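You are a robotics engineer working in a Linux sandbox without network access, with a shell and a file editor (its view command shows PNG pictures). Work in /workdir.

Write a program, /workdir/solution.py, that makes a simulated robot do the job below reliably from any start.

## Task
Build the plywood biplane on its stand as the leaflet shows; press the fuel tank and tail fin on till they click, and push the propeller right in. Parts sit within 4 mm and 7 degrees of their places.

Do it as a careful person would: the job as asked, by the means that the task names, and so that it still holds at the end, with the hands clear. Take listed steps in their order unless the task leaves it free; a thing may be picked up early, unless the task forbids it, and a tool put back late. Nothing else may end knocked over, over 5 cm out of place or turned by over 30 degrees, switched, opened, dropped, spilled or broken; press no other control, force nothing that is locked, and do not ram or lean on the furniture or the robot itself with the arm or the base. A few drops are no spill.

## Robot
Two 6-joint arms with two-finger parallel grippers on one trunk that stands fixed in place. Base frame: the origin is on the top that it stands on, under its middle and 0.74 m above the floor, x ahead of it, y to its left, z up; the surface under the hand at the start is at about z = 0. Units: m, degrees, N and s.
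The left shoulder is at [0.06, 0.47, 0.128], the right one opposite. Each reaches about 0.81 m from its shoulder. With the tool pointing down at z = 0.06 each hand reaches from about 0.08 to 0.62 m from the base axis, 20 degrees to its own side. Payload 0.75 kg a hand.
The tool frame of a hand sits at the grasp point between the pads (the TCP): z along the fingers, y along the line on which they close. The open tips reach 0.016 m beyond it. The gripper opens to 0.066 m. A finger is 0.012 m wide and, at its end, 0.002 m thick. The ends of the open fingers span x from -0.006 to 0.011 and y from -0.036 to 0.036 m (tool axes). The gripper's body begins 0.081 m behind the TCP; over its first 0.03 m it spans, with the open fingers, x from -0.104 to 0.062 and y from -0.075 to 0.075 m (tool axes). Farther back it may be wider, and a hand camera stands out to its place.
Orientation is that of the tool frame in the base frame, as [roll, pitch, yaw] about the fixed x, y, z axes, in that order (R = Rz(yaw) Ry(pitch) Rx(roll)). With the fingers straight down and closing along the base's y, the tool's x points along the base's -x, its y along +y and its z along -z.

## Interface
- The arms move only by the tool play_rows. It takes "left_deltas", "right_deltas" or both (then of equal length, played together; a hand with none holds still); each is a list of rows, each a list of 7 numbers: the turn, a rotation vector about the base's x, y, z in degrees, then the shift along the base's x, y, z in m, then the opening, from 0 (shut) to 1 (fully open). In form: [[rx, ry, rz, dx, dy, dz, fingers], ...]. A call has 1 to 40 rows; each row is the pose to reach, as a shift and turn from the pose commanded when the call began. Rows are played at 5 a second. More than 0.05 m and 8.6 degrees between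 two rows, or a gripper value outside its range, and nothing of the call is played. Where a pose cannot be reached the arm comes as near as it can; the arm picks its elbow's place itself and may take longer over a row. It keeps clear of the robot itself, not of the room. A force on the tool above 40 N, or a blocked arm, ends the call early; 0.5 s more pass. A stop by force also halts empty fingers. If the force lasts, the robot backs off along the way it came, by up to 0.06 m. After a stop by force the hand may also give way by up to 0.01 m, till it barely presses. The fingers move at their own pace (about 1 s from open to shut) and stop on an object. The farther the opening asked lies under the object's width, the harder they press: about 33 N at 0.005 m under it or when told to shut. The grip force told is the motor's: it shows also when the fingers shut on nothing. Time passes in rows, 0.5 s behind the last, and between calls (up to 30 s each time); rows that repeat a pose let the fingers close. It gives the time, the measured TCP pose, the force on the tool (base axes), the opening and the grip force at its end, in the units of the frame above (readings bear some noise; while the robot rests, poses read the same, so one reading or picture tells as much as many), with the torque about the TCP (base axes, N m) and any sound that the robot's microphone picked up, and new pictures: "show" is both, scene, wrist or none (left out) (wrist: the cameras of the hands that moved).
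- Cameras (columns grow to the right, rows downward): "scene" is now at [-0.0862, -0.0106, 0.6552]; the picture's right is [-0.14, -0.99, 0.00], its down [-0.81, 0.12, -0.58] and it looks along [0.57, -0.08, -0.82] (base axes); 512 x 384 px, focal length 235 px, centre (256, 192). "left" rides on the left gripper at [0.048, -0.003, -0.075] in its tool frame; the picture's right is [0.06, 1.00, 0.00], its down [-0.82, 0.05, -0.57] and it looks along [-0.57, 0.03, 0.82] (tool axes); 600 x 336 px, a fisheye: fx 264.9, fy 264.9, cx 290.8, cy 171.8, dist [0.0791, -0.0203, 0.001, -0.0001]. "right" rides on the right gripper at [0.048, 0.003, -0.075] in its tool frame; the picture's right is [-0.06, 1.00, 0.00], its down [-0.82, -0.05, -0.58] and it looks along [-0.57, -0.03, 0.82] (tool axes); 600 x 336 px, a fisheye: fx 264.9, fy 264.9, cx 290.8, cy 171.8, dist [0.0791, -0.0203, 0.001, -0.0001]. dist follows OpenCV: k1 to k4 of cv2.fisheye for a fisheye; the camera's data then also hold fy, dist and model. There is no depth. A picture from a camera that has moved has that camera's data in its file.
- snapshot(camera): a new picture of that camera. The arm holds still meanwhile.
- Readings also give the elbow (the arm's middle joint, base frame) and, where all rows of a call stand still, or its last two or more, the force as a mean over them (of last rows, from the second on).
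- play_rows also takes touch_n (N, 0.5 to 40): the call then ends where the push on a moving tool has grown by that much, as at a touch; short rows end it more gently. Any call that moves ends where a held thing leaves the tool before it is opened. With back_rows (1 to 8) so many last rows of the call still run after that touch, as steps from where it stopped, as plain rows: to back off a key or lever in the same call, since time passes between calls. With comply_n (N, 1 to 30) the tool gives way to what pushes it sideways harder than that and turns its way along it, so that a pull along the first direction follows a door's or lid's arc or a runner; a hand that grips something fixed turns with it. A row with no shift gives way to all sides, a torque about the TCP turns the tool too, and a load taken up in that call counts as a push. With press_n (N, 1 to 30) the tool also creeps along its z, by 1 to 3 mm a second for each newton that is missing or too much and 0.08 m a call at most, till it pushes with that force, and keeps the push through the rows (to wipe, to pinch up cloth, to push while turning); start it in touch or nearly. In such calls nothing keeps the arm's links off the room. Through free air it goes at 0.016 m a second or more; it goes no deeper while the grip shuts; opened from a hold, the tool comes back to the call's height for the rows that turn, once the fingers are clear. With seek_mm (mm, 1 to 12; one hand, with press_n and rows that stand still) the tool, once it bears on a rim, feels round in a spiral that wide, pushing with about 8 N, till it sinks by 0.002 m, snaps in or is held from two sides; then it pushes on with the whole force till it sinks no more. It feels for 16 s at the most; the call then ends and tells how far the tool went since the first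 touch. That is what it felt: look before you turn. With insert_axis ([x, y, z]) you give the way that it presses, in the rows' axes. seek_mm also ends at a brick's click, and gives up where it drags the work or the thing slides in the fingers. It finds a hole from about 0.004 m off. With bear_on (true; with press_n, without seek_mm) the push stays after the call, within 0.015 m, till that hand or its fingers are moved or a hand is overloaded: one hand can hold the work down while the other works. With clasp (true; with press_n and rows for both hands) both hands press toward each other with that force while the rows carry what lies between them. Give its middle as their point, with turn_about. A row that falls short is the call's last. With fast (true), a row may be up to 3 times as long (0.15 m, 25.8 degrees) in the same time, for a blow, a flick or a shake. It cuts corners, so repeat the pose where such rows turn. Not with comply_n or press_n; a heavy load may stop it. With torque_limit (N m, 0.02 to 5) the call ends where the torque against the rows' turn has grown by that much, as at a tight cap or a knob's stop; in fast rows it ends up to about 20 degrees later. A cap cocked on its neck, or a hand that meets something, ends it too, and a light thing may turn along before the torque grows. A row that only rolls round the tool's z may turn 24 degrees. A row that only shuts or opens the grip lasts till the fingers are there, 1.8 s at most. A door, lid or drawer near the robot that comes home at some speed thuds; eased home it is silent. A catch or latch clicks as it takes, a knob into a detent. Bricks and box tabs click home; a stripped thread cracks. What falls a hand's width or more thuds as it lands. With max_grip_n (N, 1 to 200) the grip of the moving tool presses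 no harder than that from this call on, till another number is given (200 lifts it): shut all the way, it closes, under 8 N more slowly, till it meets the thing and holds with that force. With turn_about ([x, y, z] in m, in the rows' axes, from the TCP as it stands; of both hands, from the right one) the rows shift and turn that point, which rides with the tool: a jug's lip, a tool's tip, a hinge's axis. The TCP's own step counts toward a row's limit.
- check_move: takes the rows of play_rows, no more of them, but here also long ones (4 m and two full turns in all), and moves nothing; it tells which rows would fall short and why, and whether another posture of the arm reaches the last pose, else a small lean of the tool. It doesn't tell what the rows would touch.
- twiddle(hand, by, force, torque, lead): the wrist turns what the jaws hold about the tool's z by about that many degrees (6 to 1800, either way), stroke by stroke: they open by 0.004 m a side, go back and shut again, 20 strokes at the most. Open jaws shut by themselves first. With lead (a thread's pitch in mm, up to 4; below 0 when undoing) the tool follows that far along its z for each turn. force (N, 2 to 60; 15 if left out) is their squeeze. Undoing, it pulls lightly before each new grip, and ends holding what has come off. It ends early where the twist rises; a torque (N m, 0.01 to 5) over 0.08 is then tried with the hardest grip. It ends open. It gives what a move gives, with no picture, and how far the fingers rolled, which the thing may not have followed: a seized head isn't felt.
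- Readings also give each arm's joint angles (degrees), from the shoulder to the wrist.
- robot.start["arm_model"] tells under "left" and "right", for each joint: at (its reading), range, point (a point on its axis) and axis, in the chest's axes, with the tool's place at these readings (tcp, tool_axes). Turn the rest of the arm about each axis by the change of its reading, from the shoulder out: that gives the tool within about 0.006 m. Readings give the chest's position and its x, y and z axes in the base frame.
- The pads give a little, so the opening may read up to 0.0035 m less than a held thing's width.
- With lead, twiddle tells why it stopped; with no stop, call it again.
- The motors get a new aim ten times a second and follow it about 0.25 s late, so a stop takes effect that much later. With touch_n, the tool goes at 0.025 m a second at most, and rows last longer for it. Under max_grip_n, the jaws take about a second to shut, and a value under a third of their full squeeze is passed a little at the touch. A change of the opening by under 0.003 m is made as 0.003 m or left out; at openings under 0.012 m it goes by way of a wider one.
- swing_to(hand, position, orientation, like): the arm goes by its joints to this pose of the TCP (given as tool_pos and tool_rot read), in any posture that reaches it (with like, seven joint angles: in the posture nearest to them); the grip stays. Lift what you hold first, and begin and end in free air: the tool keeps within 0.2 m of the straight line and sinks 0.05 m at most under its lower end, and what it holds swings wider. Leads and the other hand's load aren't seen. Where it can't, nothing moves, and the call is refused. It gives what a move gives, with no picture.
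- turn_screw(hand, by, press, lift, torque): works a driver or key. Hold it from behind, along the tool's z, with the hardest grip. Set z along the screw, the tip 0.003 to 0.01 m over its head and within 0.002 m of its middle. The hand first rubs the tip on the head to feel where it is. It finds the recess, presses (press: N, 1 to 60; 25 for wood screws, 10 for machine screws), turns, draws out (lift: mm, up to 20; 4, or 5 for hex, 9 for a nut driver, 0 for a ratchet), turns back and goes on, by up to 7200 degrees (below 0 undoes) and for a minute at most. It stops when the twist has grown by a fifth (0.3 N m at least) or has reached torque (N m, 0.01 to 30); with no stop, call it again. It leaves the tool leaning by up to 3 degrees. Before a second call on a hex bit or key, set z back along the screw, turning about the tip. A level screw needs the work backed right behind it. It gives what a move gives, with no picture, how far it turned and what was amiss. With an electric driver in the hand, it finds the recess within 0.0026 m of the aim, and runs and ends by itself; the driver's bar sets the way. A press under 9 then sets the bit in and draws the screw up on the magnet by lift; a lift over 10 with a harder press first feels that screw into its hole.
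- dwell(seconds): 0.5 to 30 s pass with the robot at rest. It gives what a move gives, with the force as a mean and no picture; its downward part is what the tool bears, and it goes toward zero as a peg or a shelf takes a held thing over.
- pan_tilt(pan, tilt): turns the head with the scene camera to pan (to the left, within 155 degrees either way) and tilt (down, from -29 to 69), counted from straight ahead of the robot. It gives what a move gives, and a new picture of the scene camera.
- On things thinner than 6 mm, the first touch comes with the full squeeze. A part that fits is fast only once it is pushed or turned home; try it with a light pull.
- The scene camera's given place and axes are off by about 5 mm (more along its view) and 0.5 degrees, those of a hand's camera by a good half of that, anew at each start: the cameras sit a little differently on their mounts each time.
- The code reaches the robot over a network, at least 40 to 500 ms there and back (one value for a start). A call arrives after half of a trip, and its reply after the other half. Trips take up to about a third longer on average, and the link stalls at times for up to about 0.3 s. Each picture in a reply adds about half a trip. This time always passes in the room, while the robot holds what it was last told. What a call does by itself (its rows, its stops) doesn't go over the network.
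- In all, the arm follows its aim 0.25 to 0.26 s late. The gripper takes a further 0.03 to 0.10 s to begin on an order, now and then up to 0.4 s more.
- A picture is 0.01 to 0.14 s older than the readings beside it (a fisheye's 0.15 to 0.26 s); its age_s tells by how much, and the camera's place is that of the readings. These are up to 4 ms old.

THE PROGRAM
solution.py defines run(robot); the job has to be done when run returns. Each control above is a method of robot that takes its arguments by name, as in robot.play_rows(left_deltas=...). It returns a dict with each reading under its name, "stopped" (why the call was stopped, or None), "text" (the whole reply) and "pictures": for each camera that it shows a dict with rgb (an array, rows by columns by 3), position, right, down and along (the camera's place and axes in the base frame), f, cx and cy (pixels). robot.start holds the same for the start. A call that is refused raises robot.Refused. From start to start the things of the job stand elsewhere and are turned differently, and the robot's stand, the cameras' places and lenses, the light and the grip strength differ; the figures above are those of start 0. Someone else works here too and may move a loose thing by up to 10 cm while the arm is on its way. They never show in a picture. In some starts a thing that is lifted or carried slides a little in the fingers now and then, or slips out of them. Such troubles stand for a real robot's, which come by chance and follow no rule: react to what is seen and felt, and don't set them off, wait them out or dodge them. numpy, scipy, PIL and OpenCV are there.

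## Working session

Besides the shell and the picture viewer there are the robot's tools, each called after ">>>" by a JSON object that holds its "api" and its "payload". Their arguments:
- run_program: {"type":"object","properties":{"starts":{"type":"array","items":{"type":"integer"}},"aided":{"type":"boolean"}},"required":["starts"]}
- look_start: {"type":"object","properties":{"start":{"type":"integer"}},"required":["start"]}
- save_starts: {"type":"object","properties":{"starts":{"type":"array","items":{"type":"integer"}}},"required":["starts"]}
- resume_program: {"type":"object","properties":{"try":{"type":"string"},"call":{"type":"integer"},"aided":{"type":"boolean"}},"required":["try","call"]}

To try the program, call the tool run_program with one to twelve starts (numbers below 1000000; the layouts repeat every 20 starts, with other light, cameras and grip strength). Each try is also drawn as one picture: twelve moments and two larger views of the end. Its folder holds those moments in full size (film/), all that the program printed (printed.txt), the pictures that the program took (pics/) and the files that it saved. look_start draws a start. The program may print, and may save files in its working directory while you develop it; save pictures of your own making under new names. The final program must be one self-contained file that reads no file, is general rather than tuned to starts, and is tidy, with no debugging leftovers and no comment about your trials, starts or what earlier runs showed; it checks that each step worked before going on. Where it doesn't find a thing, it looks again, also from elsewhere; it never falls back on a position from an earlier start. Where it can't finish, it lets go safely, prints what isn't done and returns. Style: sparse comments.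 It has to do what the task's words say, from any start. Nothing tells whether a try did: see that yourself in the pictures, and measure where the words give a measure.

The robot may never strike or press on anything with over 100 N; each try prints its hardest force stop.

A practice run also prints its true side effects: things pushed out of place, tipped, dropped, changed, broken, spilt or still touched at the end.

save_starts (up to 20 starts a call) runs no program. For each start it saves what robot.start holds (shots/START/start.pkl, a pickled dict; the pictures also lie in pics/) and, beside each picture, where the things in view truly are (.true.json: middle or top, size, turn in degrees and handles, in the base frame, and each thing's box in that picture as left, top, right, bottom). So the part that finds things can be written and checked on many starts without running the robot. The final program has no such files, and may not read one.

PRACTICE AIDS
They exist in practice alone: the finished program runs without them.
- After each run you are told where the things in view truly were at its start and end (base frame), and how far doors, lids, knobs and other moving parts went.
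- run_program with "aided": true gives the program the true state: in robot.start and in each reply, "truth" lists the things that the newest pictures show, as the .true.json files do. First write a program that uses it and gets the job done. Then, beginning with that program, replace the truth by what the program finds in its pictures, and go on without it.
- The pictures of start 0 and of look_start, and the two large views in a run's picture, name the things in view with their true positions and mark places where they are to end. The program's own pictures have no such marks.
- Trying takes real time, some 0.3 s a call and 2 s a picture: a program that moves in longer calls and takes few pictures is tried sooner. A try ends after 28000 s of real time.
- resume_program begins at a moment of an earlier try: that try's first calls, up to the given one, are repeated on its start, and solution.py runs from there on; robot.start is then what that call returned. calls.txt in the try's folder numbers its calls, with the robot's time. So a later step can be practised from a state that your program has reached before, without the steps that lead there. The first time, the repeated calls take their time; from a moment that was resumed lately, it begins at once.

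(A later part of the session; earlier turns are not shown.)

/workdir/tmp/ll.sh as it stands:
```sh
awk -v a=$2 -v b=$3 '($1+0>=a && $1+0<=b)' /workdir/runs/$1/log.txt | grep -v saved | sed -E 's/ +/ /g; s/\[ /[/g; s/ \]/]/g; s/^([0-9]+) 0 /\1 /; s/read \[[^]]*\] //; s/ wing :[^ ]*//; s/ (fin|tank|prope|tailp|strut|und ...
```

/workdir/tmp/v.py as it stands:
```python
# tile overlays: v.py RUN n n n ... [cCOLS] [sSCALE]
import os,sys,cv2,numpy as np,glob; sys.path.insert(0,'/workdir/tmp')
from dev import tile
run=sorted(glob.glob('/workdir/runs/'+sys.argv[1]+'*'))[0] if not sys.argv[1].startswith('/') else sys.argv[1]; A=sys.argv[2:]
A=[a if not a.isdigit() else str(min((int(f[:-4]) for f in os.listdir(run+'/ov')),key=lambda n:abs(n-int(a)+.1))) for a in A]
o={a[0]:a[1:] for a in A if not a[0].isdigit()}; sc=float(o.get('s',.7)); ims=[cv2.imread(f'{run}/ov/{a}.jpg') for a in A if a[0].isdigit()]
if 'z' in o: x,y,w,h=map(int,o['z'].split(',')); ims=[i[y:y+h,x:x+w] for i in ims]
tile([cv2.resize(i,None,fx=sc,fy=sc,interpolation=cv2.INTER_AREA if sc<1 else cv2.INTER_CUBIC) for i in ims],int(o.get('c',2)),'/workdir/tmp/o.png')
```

```bash
cd /workdir && W=170 bash tmp/ll.sh 054_start322 266 280 | head -14; W=170 bash tmp/ll.sh 054_start334 500 546 | grep -v "^[0-9]* look" | tail -24; python3 tmp/v.py 054_start322 277 c1 s1; cp tmp/o.png tmp/o1.png; python3 tmp/v.py 054_start334 534 537 540 542 c2 s0.7;  python3 -c "
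import cv2,numpy as np
a=cv2.imread('tmp/o1.png'); b=cv2.imread('tmp/o.png'); a=cv2.resize(a,None,fx=.7,fy=.7); a=np.pad(a,((0,0),(0,b.shape[1]-a.shape[1]),(0,0))); cv2.imwrite('tmp/o.png',np.vstack([a,b]))"
```

```text
267 look *stand:0.88/56 *upper:0.85/229
267 plan upper wing 0.0 [('left', 48, [0.0, -0.0, 3.0], [-0.0, 0.0, -1.0])]
268 580 !! play_rows stopped in row 7 (left hand): the held thing left the tool; the commanded pose is now the measured one
268 580 TROUBLE a move ended early: stopped in row 7 (left hand): the held thing left the tool; the commanded pose is now the measured one
268 580 > recover upper wing
269 582 > search upper wing
272 588 look stand:0.87/41 fusel:0.97/70 lower:0.94/29 fusel:0.86/75
272 588 leaflet True [526. 92.]
275 look
275 identify upper wing True [414. 355. 4.] [-0. -0.01 1.] z [-0. 0. 1.]
277 look stand:0.96/60 fusel:0.92/13 lower:0.80/56 fusel:0.82/37 *upper:0.82/204
277 > drag upper wing
277 > drag upper wing
277 TROUBLE no way to pick the upper wing up
508 misfit propeller [0.4 0.3 1.3 5.7]
508 DONE propeller [1.4 -0.2 -0.6 1. -3.1 1.8] clicks 2
512 offsets st[0.1 -2.1 -0.2] up[-0. -0.2 -0.3] ta[-0.1 -0.5 0.2] ta[-1.8 -0.4 0.1] fi[-2. -0.5 0.3] pr[1.2 -0.6 -0.3]
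515 offsets st[0. -1.8 -0.1] up[-0. 0.3 -0.1] ta[-0. -0. 0.3] ta[-1.8 -0.1 0.2] fi[-2. -0. 0.5] pr[1. -0.5 0.]
517 misfit propeller [0.5 0.8 1.4 5.4]
517 > press propeller (0.3,)
531 misfit propeller [0.3 3.2 1.3 0.6]
533 misfit propeller [0.2 3.2 1.6 1.1]
535 misfit propeller [0.2 3.2 1.5 1.]
539 misfit propeller [0.3 3. 1.5 1.2]
542 misfit propeller [0.3 3.1 1.6 1.1]
542 > AUDIT FAILED propeller [1.1 -3.8 -0.5 0.8 0.9 2.3]
545 misfit fin [0. 0.3 0.6 0.5]
545 audit fin [-1.4 -0.8 0.1 0.1 0.2 1.4]
545 audit tailplane [-1.4 -0.8 -0. -0.1 -0.1 1.2]
545 audit tank [0.2 -0.5 0.2 -0.3 -0.4 0.5]
545 audit upper wing [0.2 -0.2 -0.2 0.2 0.2 1.2]
545 audit strut [0.4 -2.1 -0. 0.3 0.1 1.3]
545 audit strut [0.1 1.3 -0.1 0.1 0.4 1.2]
545 audit fuselage [-0.3 -0.7 -0.2 -0. -0.2 0.9]
545 audit lower wing [0.2 -0.2 -0.2 0.4 0.1 1.3]
545 audit undercarriage [0.2 -0.3 -0. 0.2 -0. 0.]
546 1421 END 9 un[0.2 -0.3 -0.] lo[0.2 -0.2 -0.2] fu[-0.3 -0.7 -0.2] st[0.1 1.3 -0.1] st[0.4 -2.1 -0.] up[0.2 -0.2 -0.2] ta[0.2 -0.5 0.2] ta[-1.4 -0.8 -0.] fi[-1.4 -0.8 0
546 1421 cpu 106.126771047 9.024766878000019
```

View /workdir/tmp/o.png

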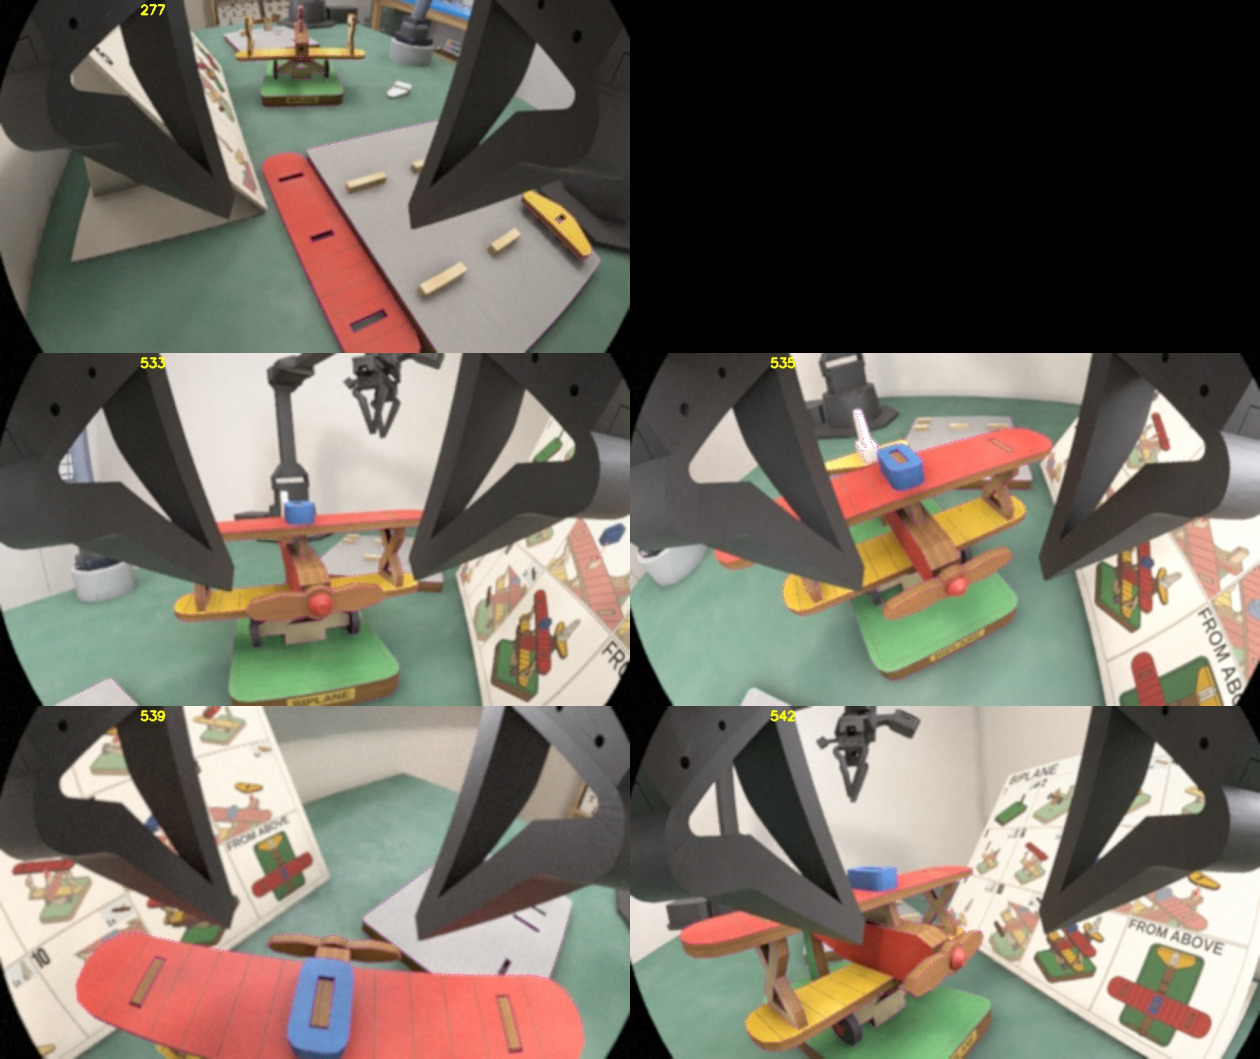

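```bash
cd /workdir && W=120 bash tmp/ll.sh 054_start339 340 420 | grep -E "identify|took|DONE tailp|TROUBLE" | head; grep -n "DONE tailp" runs/054_start339/log.txt runs/054_start334/log.txt | cut -c1-80; n=$(grep "DONE tailp" runs/054_start339/log.txt | cut -d' ' -f1); m=$(grep "DONE tailp" runs/053_start319/log.txt runs/051_start319/log.txt -h | head -1| cut -d' ' -f1); python3 tmp/v.py 054_start339 $n 350 c2 s0.75; cp tmp/o.png tmp/o1.png; python3 tmp/v.py 051_start319 $m c1 s0.75; python3 -c "
import cv2,numpy as np
a=cv2.imread('tmp/o1.png'); b=cv2.imread('tmp/o.png'); cv2.imwrite('tmp/o.png',np.hstack([a,b])[:,:])"
```

```text
342 866 TROUBLE a move ended early: stopped in row 24 (left hand): the held thing left the tool; the commanded pose is n
349 identify tailplane True [233. 89. 5.] [-0.02 0.01 1.] z [0. -0. 1.]
370 identify tailplane True [234. 69. 3.] [-0. 0.01 1.] z [-0. -0. 1.]
378 TROUBLE the tailplane is not where it should be
388 identify tailplane True [142. 87. 6.] [-0.02 0.02 1.] z [0. -0. 1.]
400 1049 took tailplane w 32.9 [0.7 0.1 -1. -0.4 0.1 0.4]
runs/054_start339/log.txt:313:423 0 DONE tailplane [-2.1 -0.6  0.5 -0.2 -0.1  1.
runs/054_start334/log.txt:316:427 0 DONE tailplane [ 2.4 -0.   0.4 -0.4  0.2 -1.
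```

View /workdir/tmp/o.png

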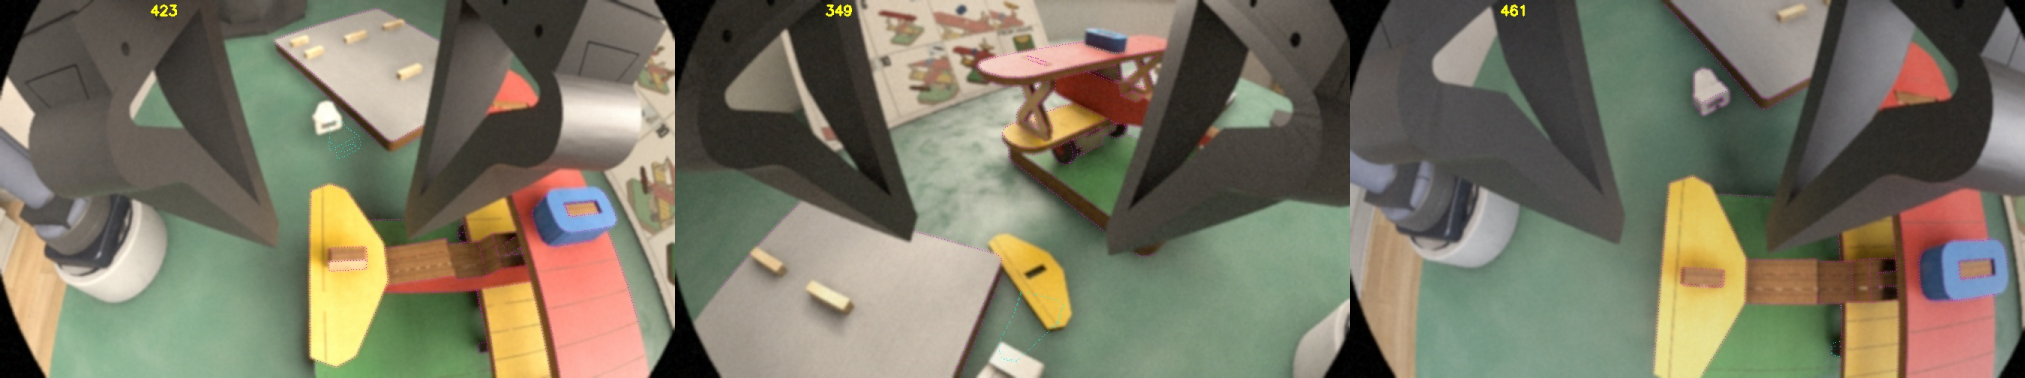

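```bash
cd /workdir; df -h . | tail -1; wc -l src/*.py; cat src/i_job.py
```

```text
/dev/vda        252G   43G   39G  53% /
   136 src/a_kin.py
   160 src/b_geo.py
    85 src/c_parts.py
   353 src/d_world.py
    52 src/e_arm.py
   254 src/f_rig.py
   266 src/g_plan.py
   380 src/h_find.py
   695 src/i_job.py
  2381 total
from h_find import *
# ---------------------------------------------------------------- the job

LOOSENESS = spread(np.array([.2, .2, .3]), np.array([.5, 1.1, .6]))


class Fitting:
    """Joins a held part to its bearer: one corner of the joint goes in first and feels for the walls.

    A stage is the corner's place (x, y and height in mm from the joint's entry), the tilt and the push (N).
    """

    def __init__(self, job, arm, thing, corner):
        self.job, self.rig, self.arm, self.thing, self.part, self.corner = job, job.rig, arm, thing, PARTS[thing.name], corner
        self.axes, self.tip = self.part.mouth[:3, :3], apply(self.part.mouth, np.r_[corner * self.part.size / 2, 0])
        self.inward, self.depth = corner * (1 if self.part.male else -1), self.part.depth / MM
        self.stage, self.entered, self.fixed, self.grasp = np.r_[self.place(), 0, 0, 0, 0], False, None, thing.T
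        # The stand slides under a firm push from the front, and the lower wing dips under a strut.
        self.firmness, self.give = (.35, 20 * DEG) if thing is job.propeller else (1, 10 * DEG)
        self.lean, self.dip = (1.25 if corner[0] * thing.place[0, 3] > 0 else .8, 1.5) if thing in job.struts else (1, 0)

    def tool(self, stage):
        goal = self.job.goal(self.thing, self.entered) if self.fixed is None else self.fixed
        shift = self.axes @ (stage[:3] * MM + self.part.depth * Z)
        return goal @ pose(p=shift) @ tilted(self.part, self.corner, stage[3] * self.lean) @ inv(self.thing.T)

    def place(self):
        return ((apply(inv(self.job.goal(self.thing)) @ self.thing.pose(), self.tip) - self.tip) @ self.axes - self.part.depth * Z) / MM

    def go(self, place, tilt, push=(0, 0, 0), rows=8, tail=4):
        stage = np.r_[place, tilt, push]
        stages = np.linspace(self.stage, stage, rows + 1)[1:]
        pushes = self.firmness * stages[:, 4:] @ (self.job.goal(self.thing)[:3, :3] @ self.axes).T
        self.rig.follow(self.arm, [self.tool(s) for s in stages], apply(self.thing.T, self.tip), pushes, tail)
        self.stage = stage

    def line(self):
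        """The x and y along which the part slides. Seen from above, the shaft may seem too high or low while it is in its hole."""
        return self.place()[:2] * (self.thing is self.job.propeller)

    def drift(self):
        """How far the bearer has already given way in the direction in which the corner feels."""
        nominal = inv(self.job.goal(self.thing)) @ self.job.stand.pose() @ self.thing.place
        return (self.tip - apply(nominal, self.tip)) @ self.axes[:, :2] @ self.inward / MM

    def push(self, force, rows=8, tail=4):
        self.go(np.r_[self.line(), -self.depth], 0, -force * Z, rows, tail)

    def look(self, touched=True):
        bearer = self.job.bearer(self.thing)
        self.job.watch(self.arm, self.thing, touched, bearer)
        if not bearer.seen and self.job.backing(self.job.stand) < .5:
            raise Trouble('the %s is not where it should be' % bearer.name)
        if norm(between(self.grasp, self.thing.T)[3:]) > self.give:
            raise Trouble('the %s has turned in the fingers' % self.thing.name)
        return self.place()

    def astray(self):
        """Whether the propeller's shaft is beside the hole, or is prising the nose up."""
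        return self.thing is self.job.propeller and (abs(self.place()[:2]).max() > 5 or self.job.askew())

    def hover(self):
        rig, arm, aside = self.rig, self.arm, -2.6 * self.inward
        self.stage = np.r_[aside, 14, 1, 0, 0, 0]
        if norm(self.place()) > 40:
            rig.travel(arm, self.tool(self.stage + [0, 0, 20, 0, 0, 0, 0]))
            self.look(False)
        rig.glide(arm, self.tool(self.stage), tail=4)
        self.look(False)
        self.stage[2] = 4
        for _ in range(3):
            rig.settle(arm, self.tool(self.stage), MM, apply(self.thing.T, self.tip), 1)
            if abs(self.look(False)[:2] - aside).max() < 1.3:
                break

    def enter(self):
        self.hover()
        if self.dip:
            self.fixed = self.job.goal(self.thing)
        self.go(np.r_[self.stage[:2], -.5 - self.dip], 1, -2 * Z)
        beyond, (likely, sure) = np.full(2, .6), (2, 2) if self.thing is self.job.propeller else (2.3, 3.4)
        for rows in (12, 6, 6, 6):
            self.go(np.r_[beyond * self.inward, -1 - self.dip], 1, np.r_[.2 * self.inward, -2], rows)
            place = self.look()
            short = -place[:2] * self.inward
            if -place[2] > (likely if short.max() < .7 else sure) or short.min() < -2 or self.job.askew():
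                break
            beyond += np.clip(short + .8, 0, 2)
        self.stage[:3], self.fixed = place, None
        return -place[2] > (0 if abs(place[:2]).max() < 1.15 else likely - .1) and not self.astray()

    def slide(self):
        self.go(np.r_[(self.stage[:2] + self.line()) / 2, self.stage[2] - .5], 0, np.r_[.1 * self.inward, -2], rows=10)
        height = self.look()[2] + self.depth
        self.entered = True
        if self.thing is self.job.upper_wing and height < self.depth - 1:
            # Lifted clear, the struts stand upright again.
            self.go([0, 0, 10 - self.depth], 0, rows=5, tail=8)
            self.look()
            self.go([0, 0, 5 - self.depth], 0, -Z, rows=6, tail=6)
            return self.look()[2] + self.depth < 9
        for force in (2.5,) if self.dip else (2.5, 4, 6):
            if height < (3.3 if self.thing.name in SNAPPING else 1) or height > self.depth - 1 or self.astray():
                break
            self.stage[2] = height - self.depth
            self.push(force, 6 + int(height), 6)
            height = self.look()[2] + self.depth
        return height < (10 if self.thing is self.job.propeller else min(4, self.depth / 2))

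    def withdraw(self):
        """Draws the part out; if its bearer comes along, puts both back."""
        self.go(np.r_[self.line(), 10], 0, rows=10 - int(self.place()[2]) // 2)
        if self.look()[2] > .7:
            return True
        self.entered = True
        self.push(2.5, 20, 6)
        return False

    def finish(self):
        job, thing = self.job, self.thing
        if thing.name in SNAPPING and self.place()[2] + self.depth < 5 and not job.askew():
            for force in (11, 17):
                if not job.clicked(thing):
                    self.push(force)
            self.push(1)
        if thing is job.propeller:
            self.push(2.5)
        else:
            self.rig.glide(self.arm, self.arm.pose(), tail=6)
        job.leave(thing)
        job.release(self.arm)
        job.watch(self.arm, thing, True, job.bearer(thing))


class Job(Finder):
    def __init__(self, robot):
        super().__init__(Rig(robot))
        self.done, self.tried, self.attempt = [], [], 0
        _, self.lower_wing, self.fuselage, *self.struts, self.upper_wing, self.tank, _, self.fin, self.propeller = self.parts
        self.stand.place = pose()
        for thing in self.parts:
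            thing.place, thing.clicks, thing.stuck = PARTS[thing.name].place.copy(), np.inf, False
        self.struts[1].place[0, 3] *= -1

    def bearer(self, thing):
        return next(t for t in [self.stand] + self.parts if t.name == PARTS[thing.name].on)

    def goal(self, thing, upright=False):
        """Where a part belongs: on its bearer as that stands, or as it would stand if nothing tilted it."""
        bearer = self.lower_wing if upright and thing is self.upper_wing else self.bearer(thing)
        T = bearer.pose()
        if upright and bearer is not self.stand:
            mouth = PARTS[bearer.name].mouth
            G = self.goal(bearer, True) @ mouth
            T = G @ pose(rz(rotvec((inv(G) @ T @ mouth)[:3, :3])[2])) @ inv(mouth)
        return T @ inv(bearer.place) @ thing.place

    def planner(self, thing):
        return Planner(self.rig, thing, self.goal(thing))

    def foresee(self, thing, shift=0 * Z):
        """A planner for the time when the parts before this one are in their places."""
        k, S = self.parts.index(thing), shifted(self.stand.pose(), shift)
        obstacles = self.world.bodies(*self.parts[:k + 1], *self.rig.arms) + [(p.shape, S @ p.place) for p in self.parts[:k]]
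        return Planner(self.rig, thing, S @ thing.place, obstacles)

    def misfit(self, thing):
        """How far a part's joint is aside, short of home and turned; the propeller's spin is told apart."""
        mouth = PARTS[thing.name].mouth
        d = between(pose(), inv(self.goal(thing) @ mouth) @ thing.pose() @ mouth)
        return norm(d[:2]), d[2], norm(d[3:5] if thing is self.propeller else d[3:]), abs(d[5])

    def offset(self, thing, point=None):
        """How far a point of a part, its middle if none is given, is from its place, in the stand's axes."""
        point = thing.shape.mid if point is None else point
        return apply(inv(self.stand.pose()) @ thing.pose(), point) - apply(thing.place, point)

    def askew(self):
        """Whether the fuselage is lifted in its joint, or its tail swung to the edge of the post."""
        tail, joint = self.offset(self.fuselage, np.array([(0, 68, 20), (0, -29, 0)]) * MM)
        return self.tank in self.done and (abs(tail[0]) > 7.5 * MM or joint[2] > 3.3 * MM)

    def joined(self, thing):
        aside, short, turned, _ = self.misfit(thing)
        return aside < 4 * MM and -4 * MM < short < PARTS[thing.name].depth - MM and turned < 12 * DEG

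    def home(self, thing, tolerance, angle=5 * DEG):
        return thing.seen and self.joined(thing) and self.misfit(thing)[1] < tolerance and self.misfit(thing)[2] < angle

    @staticmethod
    def leans(thing, angle):
        return thing.pose()[2, 2] < np.cos(angle)

    def clicked(self, thing):
        return thing.name in SNAPPING and self.rig.clicks > thing.clicks

    def shaken(self):
        self.stand.loosen(spread(np.array([1, 1, .01]), np.array([.02, .02, .5])))
        for thing in self.done:
            thing.relax(inv(thing.parent.place) @ thing.place, LOOSENESS, .7)

    def watch(self, arm, thing, touched=False, *others):
        """Looks at a part in the hand, or about to be, and at the model."""
        if touched:
            self.shaken()
        if thing is arm.held:
            if arm.empty():
                raise Trouble('the %s has slipped out' % thing.name)
            thing.loosen(spread(.3, .6) if touched else spread(.1, .2), arm.pose() @ pose(p=PAD))
        self.rig.look(arm, thing, self.stand, *others)
        if not thing.seen:
            raise Trouble('the %s is not where it should be' % thing.name)

    # ------------------------------------------------------------ handling

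    @staticmethod
    def hold(arm):
        """The grip that a hand truly has."""
        return Grip(inv(arm.held.T), arm.grip.width, arm.grip.cost)

    def reach(self, arm, thing, grip, where):
        """Puts the open fingers round a part; where() gives its pose as each look corrects it."""
        rig = self.rig
        self.tried.append((arm, grip))
        if thing.parent not in rig.arms:
            rig.park(rig.other(arm))
        rig.fingers(arm, grip.opening)
        rig.travel(arm, backed(where() @ grip.T, .05))
        self.watch(arm, thing)
        rig.glide(arm, backed(where() @ grip.T, .024), tail=4)
        self.watch(arm, thing)
        rig.settle(arm, where() @ grip.T if thing.parent else grounded(thing.name, where(), grip, 0), 1.2 * MM, tries=2)

    def take(self, arm, thing, grip):
        self.reach(arm, thing, grip, thing.pose)
        self.rig.fingers(arm, 0)
        if abs(arm.width + 1.5 * MM - grip.width) > (3.5 + grip.askew / 4) * MM:
            thing.found = thing.parent is not None or self.attempt % 2 == 0
            raise Trouble('the fingers did not close on the %s' % thing.name)
        thing.attach(arm)
        thing.loosen(*thing.doubt())
        thing.loosen(spread(1.5, 2 + X * grip.askew * .6), arm.pose() @ pose(p=PAD))
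        arm.held, arm.grip, thing.stuck = thing, grip, False
        self.world.constrain(about(-apply(thing.pose() @ grip.T, PAD))[:3].T.dot(arm.pose()[:3, 1])[None] @ (thing.jacobian() - arm.jacobian()),
                             -apply(thing.T @ grip.T, PAD)[1:2], np.eye(1) * (.4 * MM) ** 2)

    def choose(self, thing, to_fit=True):
        """The arm and grip to pick a part up with. One that lies in a corner, or is missed again and again, is dragged out first."""
        if thing.parent is None and self.attempt % 4 == 3:
            self.drag(thing)
        for tight in (False, False, True):
            planner = self.planner(thing)
            picks = planner.picks(tight, self.tried)
            if picks:
                plan = to_fit and planner.plan(picks)[1]
                return plan[0][:2] if plan else picks[0][1:]
            if not tight and thing.parent is None:
                self.drag(thing)
        pinches = planner.pinches()
        if not pinches:
            raise Trouble('no way to pick the %s up' % thing.name)
        return pinches[self.attempt % len(pinches)]

    def drag(self, thing):
        """Pinches a loose part anyhow and slides it to where there is more room round it, if there is such a place."""
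        rig, T, centre, planner = self.rig, thing.pose(), thing.centre(), self.planner(thing)
        others = planner.obstacles + FIXTURES

        def room(way, limit, bodies=others + GUARDS):
            return gap([(thing.shape, shifted(T, way))], bodies, limit)

        def cramp(way):
            return .15 * norm(way) - min(3 * room(way, .04), room(way + .06 * Z, .1), room(way + .12 * Z, .1))

        ways = [0 * Z] + [rz(angle * DEG) @ X * length for angle in range(0, 360, 20) for length in (.02, .05, .08)]
        pinches = planner.pinches()
        for way in itertools.takewhile(np.any, sorted(ways, key=cramp)):
            if min(room(w, .004, others) for w in np.linspace(0, way, 10)) < room(0 * Z, .004, others) - .5 * MM:
                continue
            for arm, grip in pinches:
                path = [shifted(T @ grip.T, w + 2 * MM * Z) for w in np.linspace(0, way, 6)]
                if strain(arm, path) < np.inf and planner.cramp(arm, path, grip.opening, MM) < np.inf:
                    self.reach(arm, thing, grip, thing.pose)
                    rig.fingers(arm, 0)
                    thing.found = False
                    rig.glide(arm, shifted(arm.pose(), way + 2 * MM * Z))
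                    self.release(arm)
                    return self.search_at(thing, centre + way, []) or self.search(thing)

    def pick(self, thing, to_fit=True):
        arm, grip = self.choose(thing, to_fit)
        self.take(arm, thing, grip)
        self.retreat(arm)
< truncated lines 306-390 >
...ch(self, thing):
        """Gets a part into the hand that can fit it."""
        rig = self.rig
        for _ in range(5):
            if thing.parent not in rig.arms:
                self.pick(thing)
            giver = thing.parent
            plan = self.planner(thing).plan([(0, giver, self.hold(giver))])[1]
            if not plan:
                self.move_aside(thing)
            elif len(plan) == 1:
                return giver
            else:
                arm, grip, meeting = plan[1]
                rig.travel(giver, meeting @ inv(thing.T))
                self.watch(giver, thing)
                self.take(arm, thing, grip)
                rig.glide(giver, giver.pose(), tail=6)
                self.release(giver)
                rig.park(giver)
                self.watch(arm, thing)
        raise Trouble('no grip to fit the %s with' % thing.name)

    # ------------------------------------------------------------ building

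    def seat(self, arm, thing):
        thing.attach(arm, inv(self.planner(thing).best_seating(arm, self.hold(arm))[1]))
        used = []
        for _ in range(5):
            corners = self.planner(thing).corners(arm, self.hold(arm), self.goal(thing))
            if not corners or self.askew():
                break
            fittings = [(cost + 20 * used.count(tuple(corner)), Fitting(self, arm, thing, corner)) for cost, corner in corners]
            fitting = min(fittings, key=lambda f: f[0] + max(f[1].drift() - 2.5, 0))[1]
            used.append(tuple(fitting.corner))
            if fitting.enter() and fitting.slide() or not fitting.withdraw():
                return fitting.finish()
        raise Trouble('the %s does not go on' % thing.name)

    def poking(self, point, axes, width):
        """An arm, and a pose in which its fingertips, open along one of the axes, can press down on a point."""
        options, obstacles = [], self.world.bodies(self.propeller, *self.rig.arms)
        for arm, axis, sign, lean in itertools.product(self.rig.arms, axes, (1, -1), range(-45, 46, 15)):
            approach = turn(axis * lean * DEG) @ -Z
            R = np.c_[np.cross(axis * sign, approach), axis * sign, approach]
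            tip = np.array([4 - 4.9 * np.sign(round(R[2, 0], 2)), 0, 16]) * MM
            T = pose(R, point - R @ tip)
            options.append((strain(arm, [T, shifted(T, .03 * Z)]) + abs(lean) / 15, arm, T, tip))
        for cost, arm, T, tip in sorted(options, key=lambda o: o[0]):
            if cost < np.inf and all(self.rig.room(arm, ik(arm.side, shifted(T, up * Z)), obstacles, .004, width) > .002 for up in (.004, .03)):
                return arm, T, tip
        return None, None, None

    def approach(self, arm, thing, target, tip, width):
        """Brings the fingertips to rest just above their target on a part."""
        rig = self.rig
        rig.park(rig.other(arm))
        rig.travel(arm, target(.03))
        self.watch(arm, thing, True)
        rig.fingers(arm, width)
        rig.glide(arm, target(.008), tail=4)
        rig.look(arm, thing)
        rig.settle(arm, target(.003), MM, tip, 2)

    def press(self, thing, forces):
        """Presses a part down with the fingertips, harder each time, till it clicks."""
        rig, (point, axes, width) = self.rig, PARTS[thing.name].spot
        point, wide = np.array(point) * MM, width and max(width, 16) * MM
        arm, T, tip = self.poking(apply(thing.pose(), point), [self.stand.pose()[:3, :3] @ axis for axis in axes], wide)

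        def target(height=0.):
            return shifted(T, apply(thing.pose(), point) - apply(T, tip) + height * Z)

        if not arm:
            raise Trouble('no way to press on the %s' % thing.name)
        self.approach(arm, thing, target, tip, wide)
        rig.fingers(arm, width * MM)
        for before, force in zip([0, *forces], forces):
            rig.follow(arm, [target()] * 8, tip, np.outer(np.linspace(before, force, 8), -Z), 4)
            if self.clicked(thing):
                break
        rig.follow(arm, [target()] * 8, tip, np.outer(np.linspace(force, 0, 8), -Z), 0)
        rig.fingers(arm, wide)
        rig.glide(arm, target(.03))
        self.shaken()
        self.leave(thing)
        self.inspect(thing, self.bearer(thing))

    def bed_down(self, thing):
        if not self.home(thing, 1.5 * MM) or self.leans(thing, 5 * DEG):
            self.inspect(thing, self.bearer(thing))
        if thing.seen and self.joined(thing) and not self.home(thing, 1.5 * MM):
            self.press(thing, (6,))
        return self.home(thing, 2.3 * MM)

    def snap_on(self, thing):
        for forces in ((12, 19, 26), (22, 27)):
            if not self.clicked(thing) and thing.seen and self.joined(thing):
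                if self.askew():
                    raise Trouble('the model is askew')
                self.press(thing, forces)
        if thing is self.tank and not self.clicked(thing) and self.home(thing, 2 * MM):
            # Right down without a click, it is upside down.
            thing.attach(thing.parent, PARTS['tank'].alike[1])
        return self.clicked(thing)

    def secure(self, thing):
        """Presses a part on again if one has been heard to come undone."""
        if self.rig.clicks < len(SNAPPING):
            thing.clicks = self.rig.clicks
            self.inspect(thing, self.fuselage)
            self.press(thing, (12, 19, 26))

    def face(self, propeller):
        """Looks at the nose from the front; any touch may have spun the blades."""
        visited = []
        propeller.loosen(spread(0, 8 * Z), propeller.pose() @ PARTS['propeller'].mouth)
        while not visited or len(visited) < 3 and not propeller.seen:
            self.inspect(propeller, self.fuselage, visited=visited, side=-self.stand.pose()[:3, 1])

    def level_blades(self, propeller):
        """Lowers a fingertip on each blade till they stay level."""
        for _ in range(4):
            self.face(propeller)
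            if not propeller.seen or self.misfit(propeller)[3] < 4 * DEG:
                break
            self.press(propeller, (.3,))

    def push_in(self, thing):
        """Grips the propeller again where it sits till it is right in."""
        for tries_left in (2, 1, 0):
            self.face(thing)
            if not (tries_left and thing.seen and self.joined(thing)) or self.home(thing, 1.2 * MM):
                return self.home(thing, 2.3 * MM, 7 * DEG)
            arm, grip = self.choose(thing)
            self.take(arm, thing, grip)
            self.watch(arm, thing, True, self.fuselage)
            fitting = Fitting(self, arm, thing, CORNERS[0])
            self.rig.glide(arm, fitting.tool(fitting.stage), speed=.008)
            fitting.push(2.5)
            fitting.look()
            fitting.finish()

    def fit(self, thing):
        if thing.parent in self.rig.arms:
            self.regain(thing)
        if self.askew():
            self.true_up(self.fuselage)
        if not self.clicked(thing):
            if thing.parent not in self.rig.arms:
                self.locate(thing)
            if thing.parent is not self.bearer(thing) or thing.stuck or not self.joined(thing):
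                self.seat(self.fetch(thing), thing)
        if not (self.snap_on if thing.name in SNAPPING else self.push_in if thing is self.propeller else self.bed_down)(thing):
            thing.stuck = True
            raise Trouble('the %s is not home' % thing.name)
        thing.relax(inv(thing.parent.place) @ thing.place, LOOSENESS, .5)
        self.done.append(thing)

    def level(self, fuselage):
        """Presses the fuselage down if a strut has tipped the wing under it."""
        if abs((inv(self.stand.pose()) @ self.lower_wing.pose())[2, 0]) > np.sin(2.5 * DEG):
            self.press(fuselage, (6,))

    def centre(self, thing, among):
        """Nearly shuts the fingers, in one of these grips, round the place where a part belongs."""
        for _, arm, grip in self.planner(thing).picks(False, self.tried, among)[:1]:
            self.reach(arm, thing, grip, lambda: self.stand.pose() @ thing.place)
            self.rig.fingers(arm, grip.width + 1.2 * MM)
            self.release(arm)

    def reseat(self):
        """Lifts the model by its tank till the struts stand free, and lowers it squarely."""
        rig, tank = self.rig, self.tank
        arm, grip = self.choose(tank, False)
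        self.reach(arm, tank, grip, tank.pose)
        rig.fingers(arm, 0)
        T = self.stand.pose() @ tank.place @ inv(tank.pose()) @ arm.pose()
        rig.glide(arm, shifted(T, 8.5 * MM * Z), speed=.005, tail=10)
        rig.follow(arm, [shifted(T, h * MM * Z) for h in np.linspace(8, 0, 20)], pushes=np.outer(np.geomspace(.3, 3, 20), -Z))
        rig.glide(arm, arm.pose(), tail=6)
        self.release(arm)
        for thing in self.done:
            thing.relax(inv(thing.parent.place) @ thing.place, 2 * LOOSENESS, .3)

    def true_up(self, fuselage):
        """Sets the model square on its stand where the play of the joints has added up."""
        for tries_left in (5, 4, 3, 2, 1, 0):
            self.shaken()
            fuselage.loosen(spread(.5, 1))
            visited = []
            for _ in range(2):
                self.inspect(self.stand, fuselage, self.upper_wing, distance=.26, visited=visited)
            if tries_left and (self.askew() or max(norm(self.offset(self.tank)), *(abs(self.offset(t)[2]) for t in self.done)) > 2 * MM):
                self.reseat()
            elif not tries_left or self.fin not in self.done:
                break
            elif abs(self.offset(self.fin)[0]) > 2.2 * MM:
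                self.centre(self.fin, [grip for grip in grips('fin') if grip.width < 7 * MM])
            elif max(abs(self.offset(strut)[1]) for strut in self.struts) > 2.2 * MM:
                middle = [grip for grip in grips('upper wing') if norm(apply(grip.T, PAD)) < MM]
                self.centre(self.upper_wing, [Grip(shifted(grip.T, x * X), grip.width, 0) for grip in middle for x in (-.092, .092)])
            else:
                break

    def audit(self, thing):
        """Strikes a fitted part off the list if no look finds it in its place."""
        visited = []
        while not (self.home(thing, 3 * MM, 7 * DEG) and thing.fit.support > .6):
            if len(visited) == 3:
                return self.done.remove(thing)
            self.inspect(thing, self.bearer(thing), visited=visited)

    def build(self):
        for _ in range(2 * len(self.parts)):
            thing = next((t for t in self.parts if t not in self.done), None)
            if thing is None:
                break
            if thing in self.struts and self.upper_wing in self.done:
                self.done.remove(self.upper_wing)
                self.persist(self.move_aside, self.upper_wing)
            if thing in (self.lower_wing, self.upper_wing):
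                self.make_room(.015 * (thing is self.lower_wing))
            thing.clicks = self.rig.clicks
            self.persist(self.fit, thing)
            if thing in self.struts:
                self.venture(self.level, self.fuselage)
            if thing is self.fin and self.leans(thing, 2.5 * DEG):
                self.venture(self.true_up, self.fuselage)
            if thing in (*self.struts, self.upper_wing):
                for strut in [t for t in self.struts if t in self.done]:
                    self.persist(self.audit, strut)
        if len(self.done) == len(self.parts):
            self.venture(self.true_up, self.fuselage)
            for thing in self.fin, self.tank:
                self.venture(self.secure, thing)
            self.venture(self.level_blades, self.propeller)
        for thing in self.done[::-1]:
            self.persist(self.audit, thing)

    # ------------------------------------------------------------ mishaps

    def persist(self, action, thing, attempts=10):
        self.tried = []
        for self.attempt in range(attempts):
            try:
                if self.attempt:
                    self.recover(thing)
                return action(thing)
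            except (Trouble, self.rig.robot.Refused, ValueError, cv2.error) as trouble:
                print(trouble)
        raise Trouble('giving up on the %s' % thing.name)

    def venture(self, action, thing):
        """Tries a step that the job may do without."""
        try:
            self.persist(action, thing, 4)
        except Trouble:
            self.persist(self.let_go, thing)

    def recover(self, thing):
        """Finds out what the hands still hold, and gets them clear."""
        rig = self.rig
        rig.call('dwell', seconds=1)
        for name in HOLDERS:
            self.furniture[name].loosen(*self.furniture[name].doubt())
        holders = [arm for arm in rig.arms if arm.held and not arm.empty() and not self.clicked(thing)]
        for arm in rig.arms:
            arm.held = thing if arm in holders and (arm is thing.parent or thing.parent not in holders) else None
            if arm.held and arm is not thing.parent:
                thing.attach(arm)
        if thing.parent in rig.arms and not holders:
            if self.joined(thing) or self.clicked(thing):
                self.leave(thing)
            else:
                thing.attach(None)
                thing.found = False
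        for arm in sorted(rig.arms, key=lambda arm: arm.held is not None):
            if arm.held is None or rig.room(arm, arm.q + arm.bias, self.world.bodies(arm, thing), .03, load=(thing.shape, thing.T)) < .03:
                self.retreat(arm)
        if holders:
            self.look_over()

    def regain(self, thing):
        """Sees how a part lies in the hand; if that isn't plain, or after several mishaps, lays it down."""
        arm = thing.parent
        thing.loosen(*thing.doubt())
        self.rig.look(arm, thing)
        if self.attempt % 3 == 0 or not thing.seen or thing.fit.support < .75:
            self.put_down(arm)

    def let_go(self, thing):
        if not self.attempt:
            self.recover(thing)
        if thing.parent in self.rig.arms:
            self.put_down(thing.parent)

    def wind_up(self):
        """Lays down what is still held and takes the hands away."""
        for thing in self.parts:
            if thing.parent in self.rig.arms:
                with contextlib.suppress(Trouble):
                    self.persist(self.let_go, thing, 3)
        with contextlib.suppress(Trouble):
            self.persist(lambda _: self.clear_view(), self.propeller, 3)


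def run(robot):
    job = Job(robot)
    try:
        job.persist(lambda _: job.survey(), job.parts[0], 3)
        job.build()
    except Trouble as trouble:
        print(trouble)
    job.wind_up()
    missing = [thing.name for thing in job.parts if thing not in job.done or norm(job.offset(thing)) > 4 * MM]
    missing += ['a click'] * (job.rig.clicks < len(SNAPPING))
    print('Not done: ' + ', '.join(missing) if missing else 'The biplane is built.')
```

```bash
cd /workdir; sed -n 300,395p src/i_job.py
```

```text
    def way_up(self, arm):
        """Straight up, unless something overhangs what the hand holds."""
        others, load = self.world.bodies(arm, arm.held), (arm.held.shape, arm.held.T)

        def room(way, distances=(.005, .01, .02, .03, .04)):
            return min(self.rig.room(arm, ik(arm.side, shifted(arm.pose(), d * way)), others, .002, load=load) for d in distances)

        slanted = [unit(rz(angle * DEG) @ X + rise * Z) for rise in (1, .3) for angle in range(0, 360, 45)]
        return Z if room(Z, (.018, .03, .04)) > -MM else max([Z] + slanted, key=room)

    def retreat(self, arm):
        """Draws a hand, with what it holds, back from what is near."""
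        rig, thing = self.rig, arm.held
        if thing:
            aside, short, *_ = self.misfit(thing)
            way = self.goal(thing)[:3, :3] @ PARTS[thing.name].out if aside < .015 and abs(short) < .03 else self.way_up(arm)
            return rig.glide(arm, shifted(arm.pose(), .04 * way))
        if arm.opening == 0 and arm.width > 2 * MM:
            rig.fingers(arm, arm.width + 13 * MM)
        if rig.room(arm, arm.q + arm.bias, self.world.bodies(arm), .02) < .015:
            rig.glide(arm, backed(arm.pose(), .04))

    def leave(self, thing):
        """Notes that a part is left on its joint, down which it may slide."""
        short, part = self.misfit(thing)[1], PARTS[thing.name]
        thing.attach(self.bearer(thing))
        thing.T = shifted(thing.T, -max(short, 0) / 2 * part.out * part.out[2] - min(short, 0) * part.out)
        thing.loosen(spread(.4 + Z * (1 + abs(short) / MM / 2), 1.5 + Z * 5 * (thing is self.propeller)), thing.pose() @ part.mouth)

    def put_down(self, arm):
        """Lays a held part on a free spot of the table, turned so that it can be fitted from there."""
        rig, thing, options = self.rig, arm.held, []
        others, R, planner = self.world.bodies(arm, thing), thing.pose()[:3, :3], self.foresee(thing)
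        shunned = np.array([apply(self.stand.pose(), self.upper_wing.place[:3, 3]), *SHOULDER.values()])[:, :2]

        def effort(T):
            crowding = 40 * np.maximum([.18, .24, .24] - norm(shunned - apply(T, thing.shape.mid)[:2], axis=1), 0).sum()
            return strain(arm, [T @ inv(thing.T)]) + 2 * (T @ inv(thing.T))[2, 2] + crowding + 2 * norm(between(thing.pose(), T)[:3])

        def free(T, margin):
            return (effort(T) < np.inf and gap([(thing.shape, T)], others + FIXTURES, margin) >= margin
                    and rig.room(arm, ik(arm.side, T @ inv(thing.T)), others, .002, arm.width + .013) > 0)

        def prospect(T):
            planner.start = T
            return min(planner.plan(planner.picks(False))[0], 20)

        for margin in (.04, .015):
            for up, yaw in itertools.product([*rests(thing.name), R[2]], range(0, 360, 30)) if not options else ():
                level = rz(yaw * DEG) @ upright(R @ up) @ R
                heights = thing.shape.corners @ level[2]
                risk = 100 * np.ptp(heights) + 20 * (np.ptp(heights) > .04 or all(up @ rest < .99 for rest in rests(thing.name)))
                spots = [pose(level, (x, y, 2 * MM - heights.min())) for x in np.arange(.12, .46, .055) for y in np.arange(-.33, .34, .055)]
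                options += [(effort(T) + risk, T) for T in itertools.islice((T for T in sorted(spots, key=effort) if free(T, margin)), 1)]
        if not options:
            raise Trouble('no place to lay the %s down' % thing.name)
        T = min(sorted(options, key=lambda o: o[0])[:10], key=lambda o: o[0] + prospect(o[1]))[1] @ inv(thing.T)
        rig.travel(arm, shifted(T, .03 * Z))
        rig.glide(arm, T, tail=6)
        thing.attach(None)
        thing.loosen(spread(3, 5))
        self.release(arm)

    def move_aside(self, thing):
        if thing.parent not in self.rig.arms:
            self.locate(thing)
            self.pick(thing, False)
        self.put_down(thing.parent)
        self.locate(thing)

    def make_room(self, margin):
        """Moves loose parts aside that the growing model would put out of reach if it came nearer by the margin."""
        for thing in self.parts[len(self.done) + 1:]:
            way = (thing.centre() - self.stand.centre()) * [1, 1, 0]
            if thing.found and thing.parent is None and norm(way) < .25 and not self.foresee(thing, margin * unit(way)).picks(False):
                self.venture(self.move_aside, thing)

    def fetch(self, thing):
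        """Gets a part into the hand that can fit it."""
        rig = self.rig
        for _ in range(5):
            if thing.parent not in rig.arms:
                self.pick(thing)
            giver = thing.parent
            plan = self.planner(thing).plan([(0, giver, self.hold(giver))])[1]
            if not plan:
                self.move_aside(thing)
            elif len(plan) == 1:
                return giver
            else:
                arm, grip, meeting = plan[1]
                rig.travel(giver, meeting @ inv(thing.T))
                self.watch(giver, thing)
                self.take(arm, thing, grip)
                rig.glide(giver, giver.pose(), tail=6)
```

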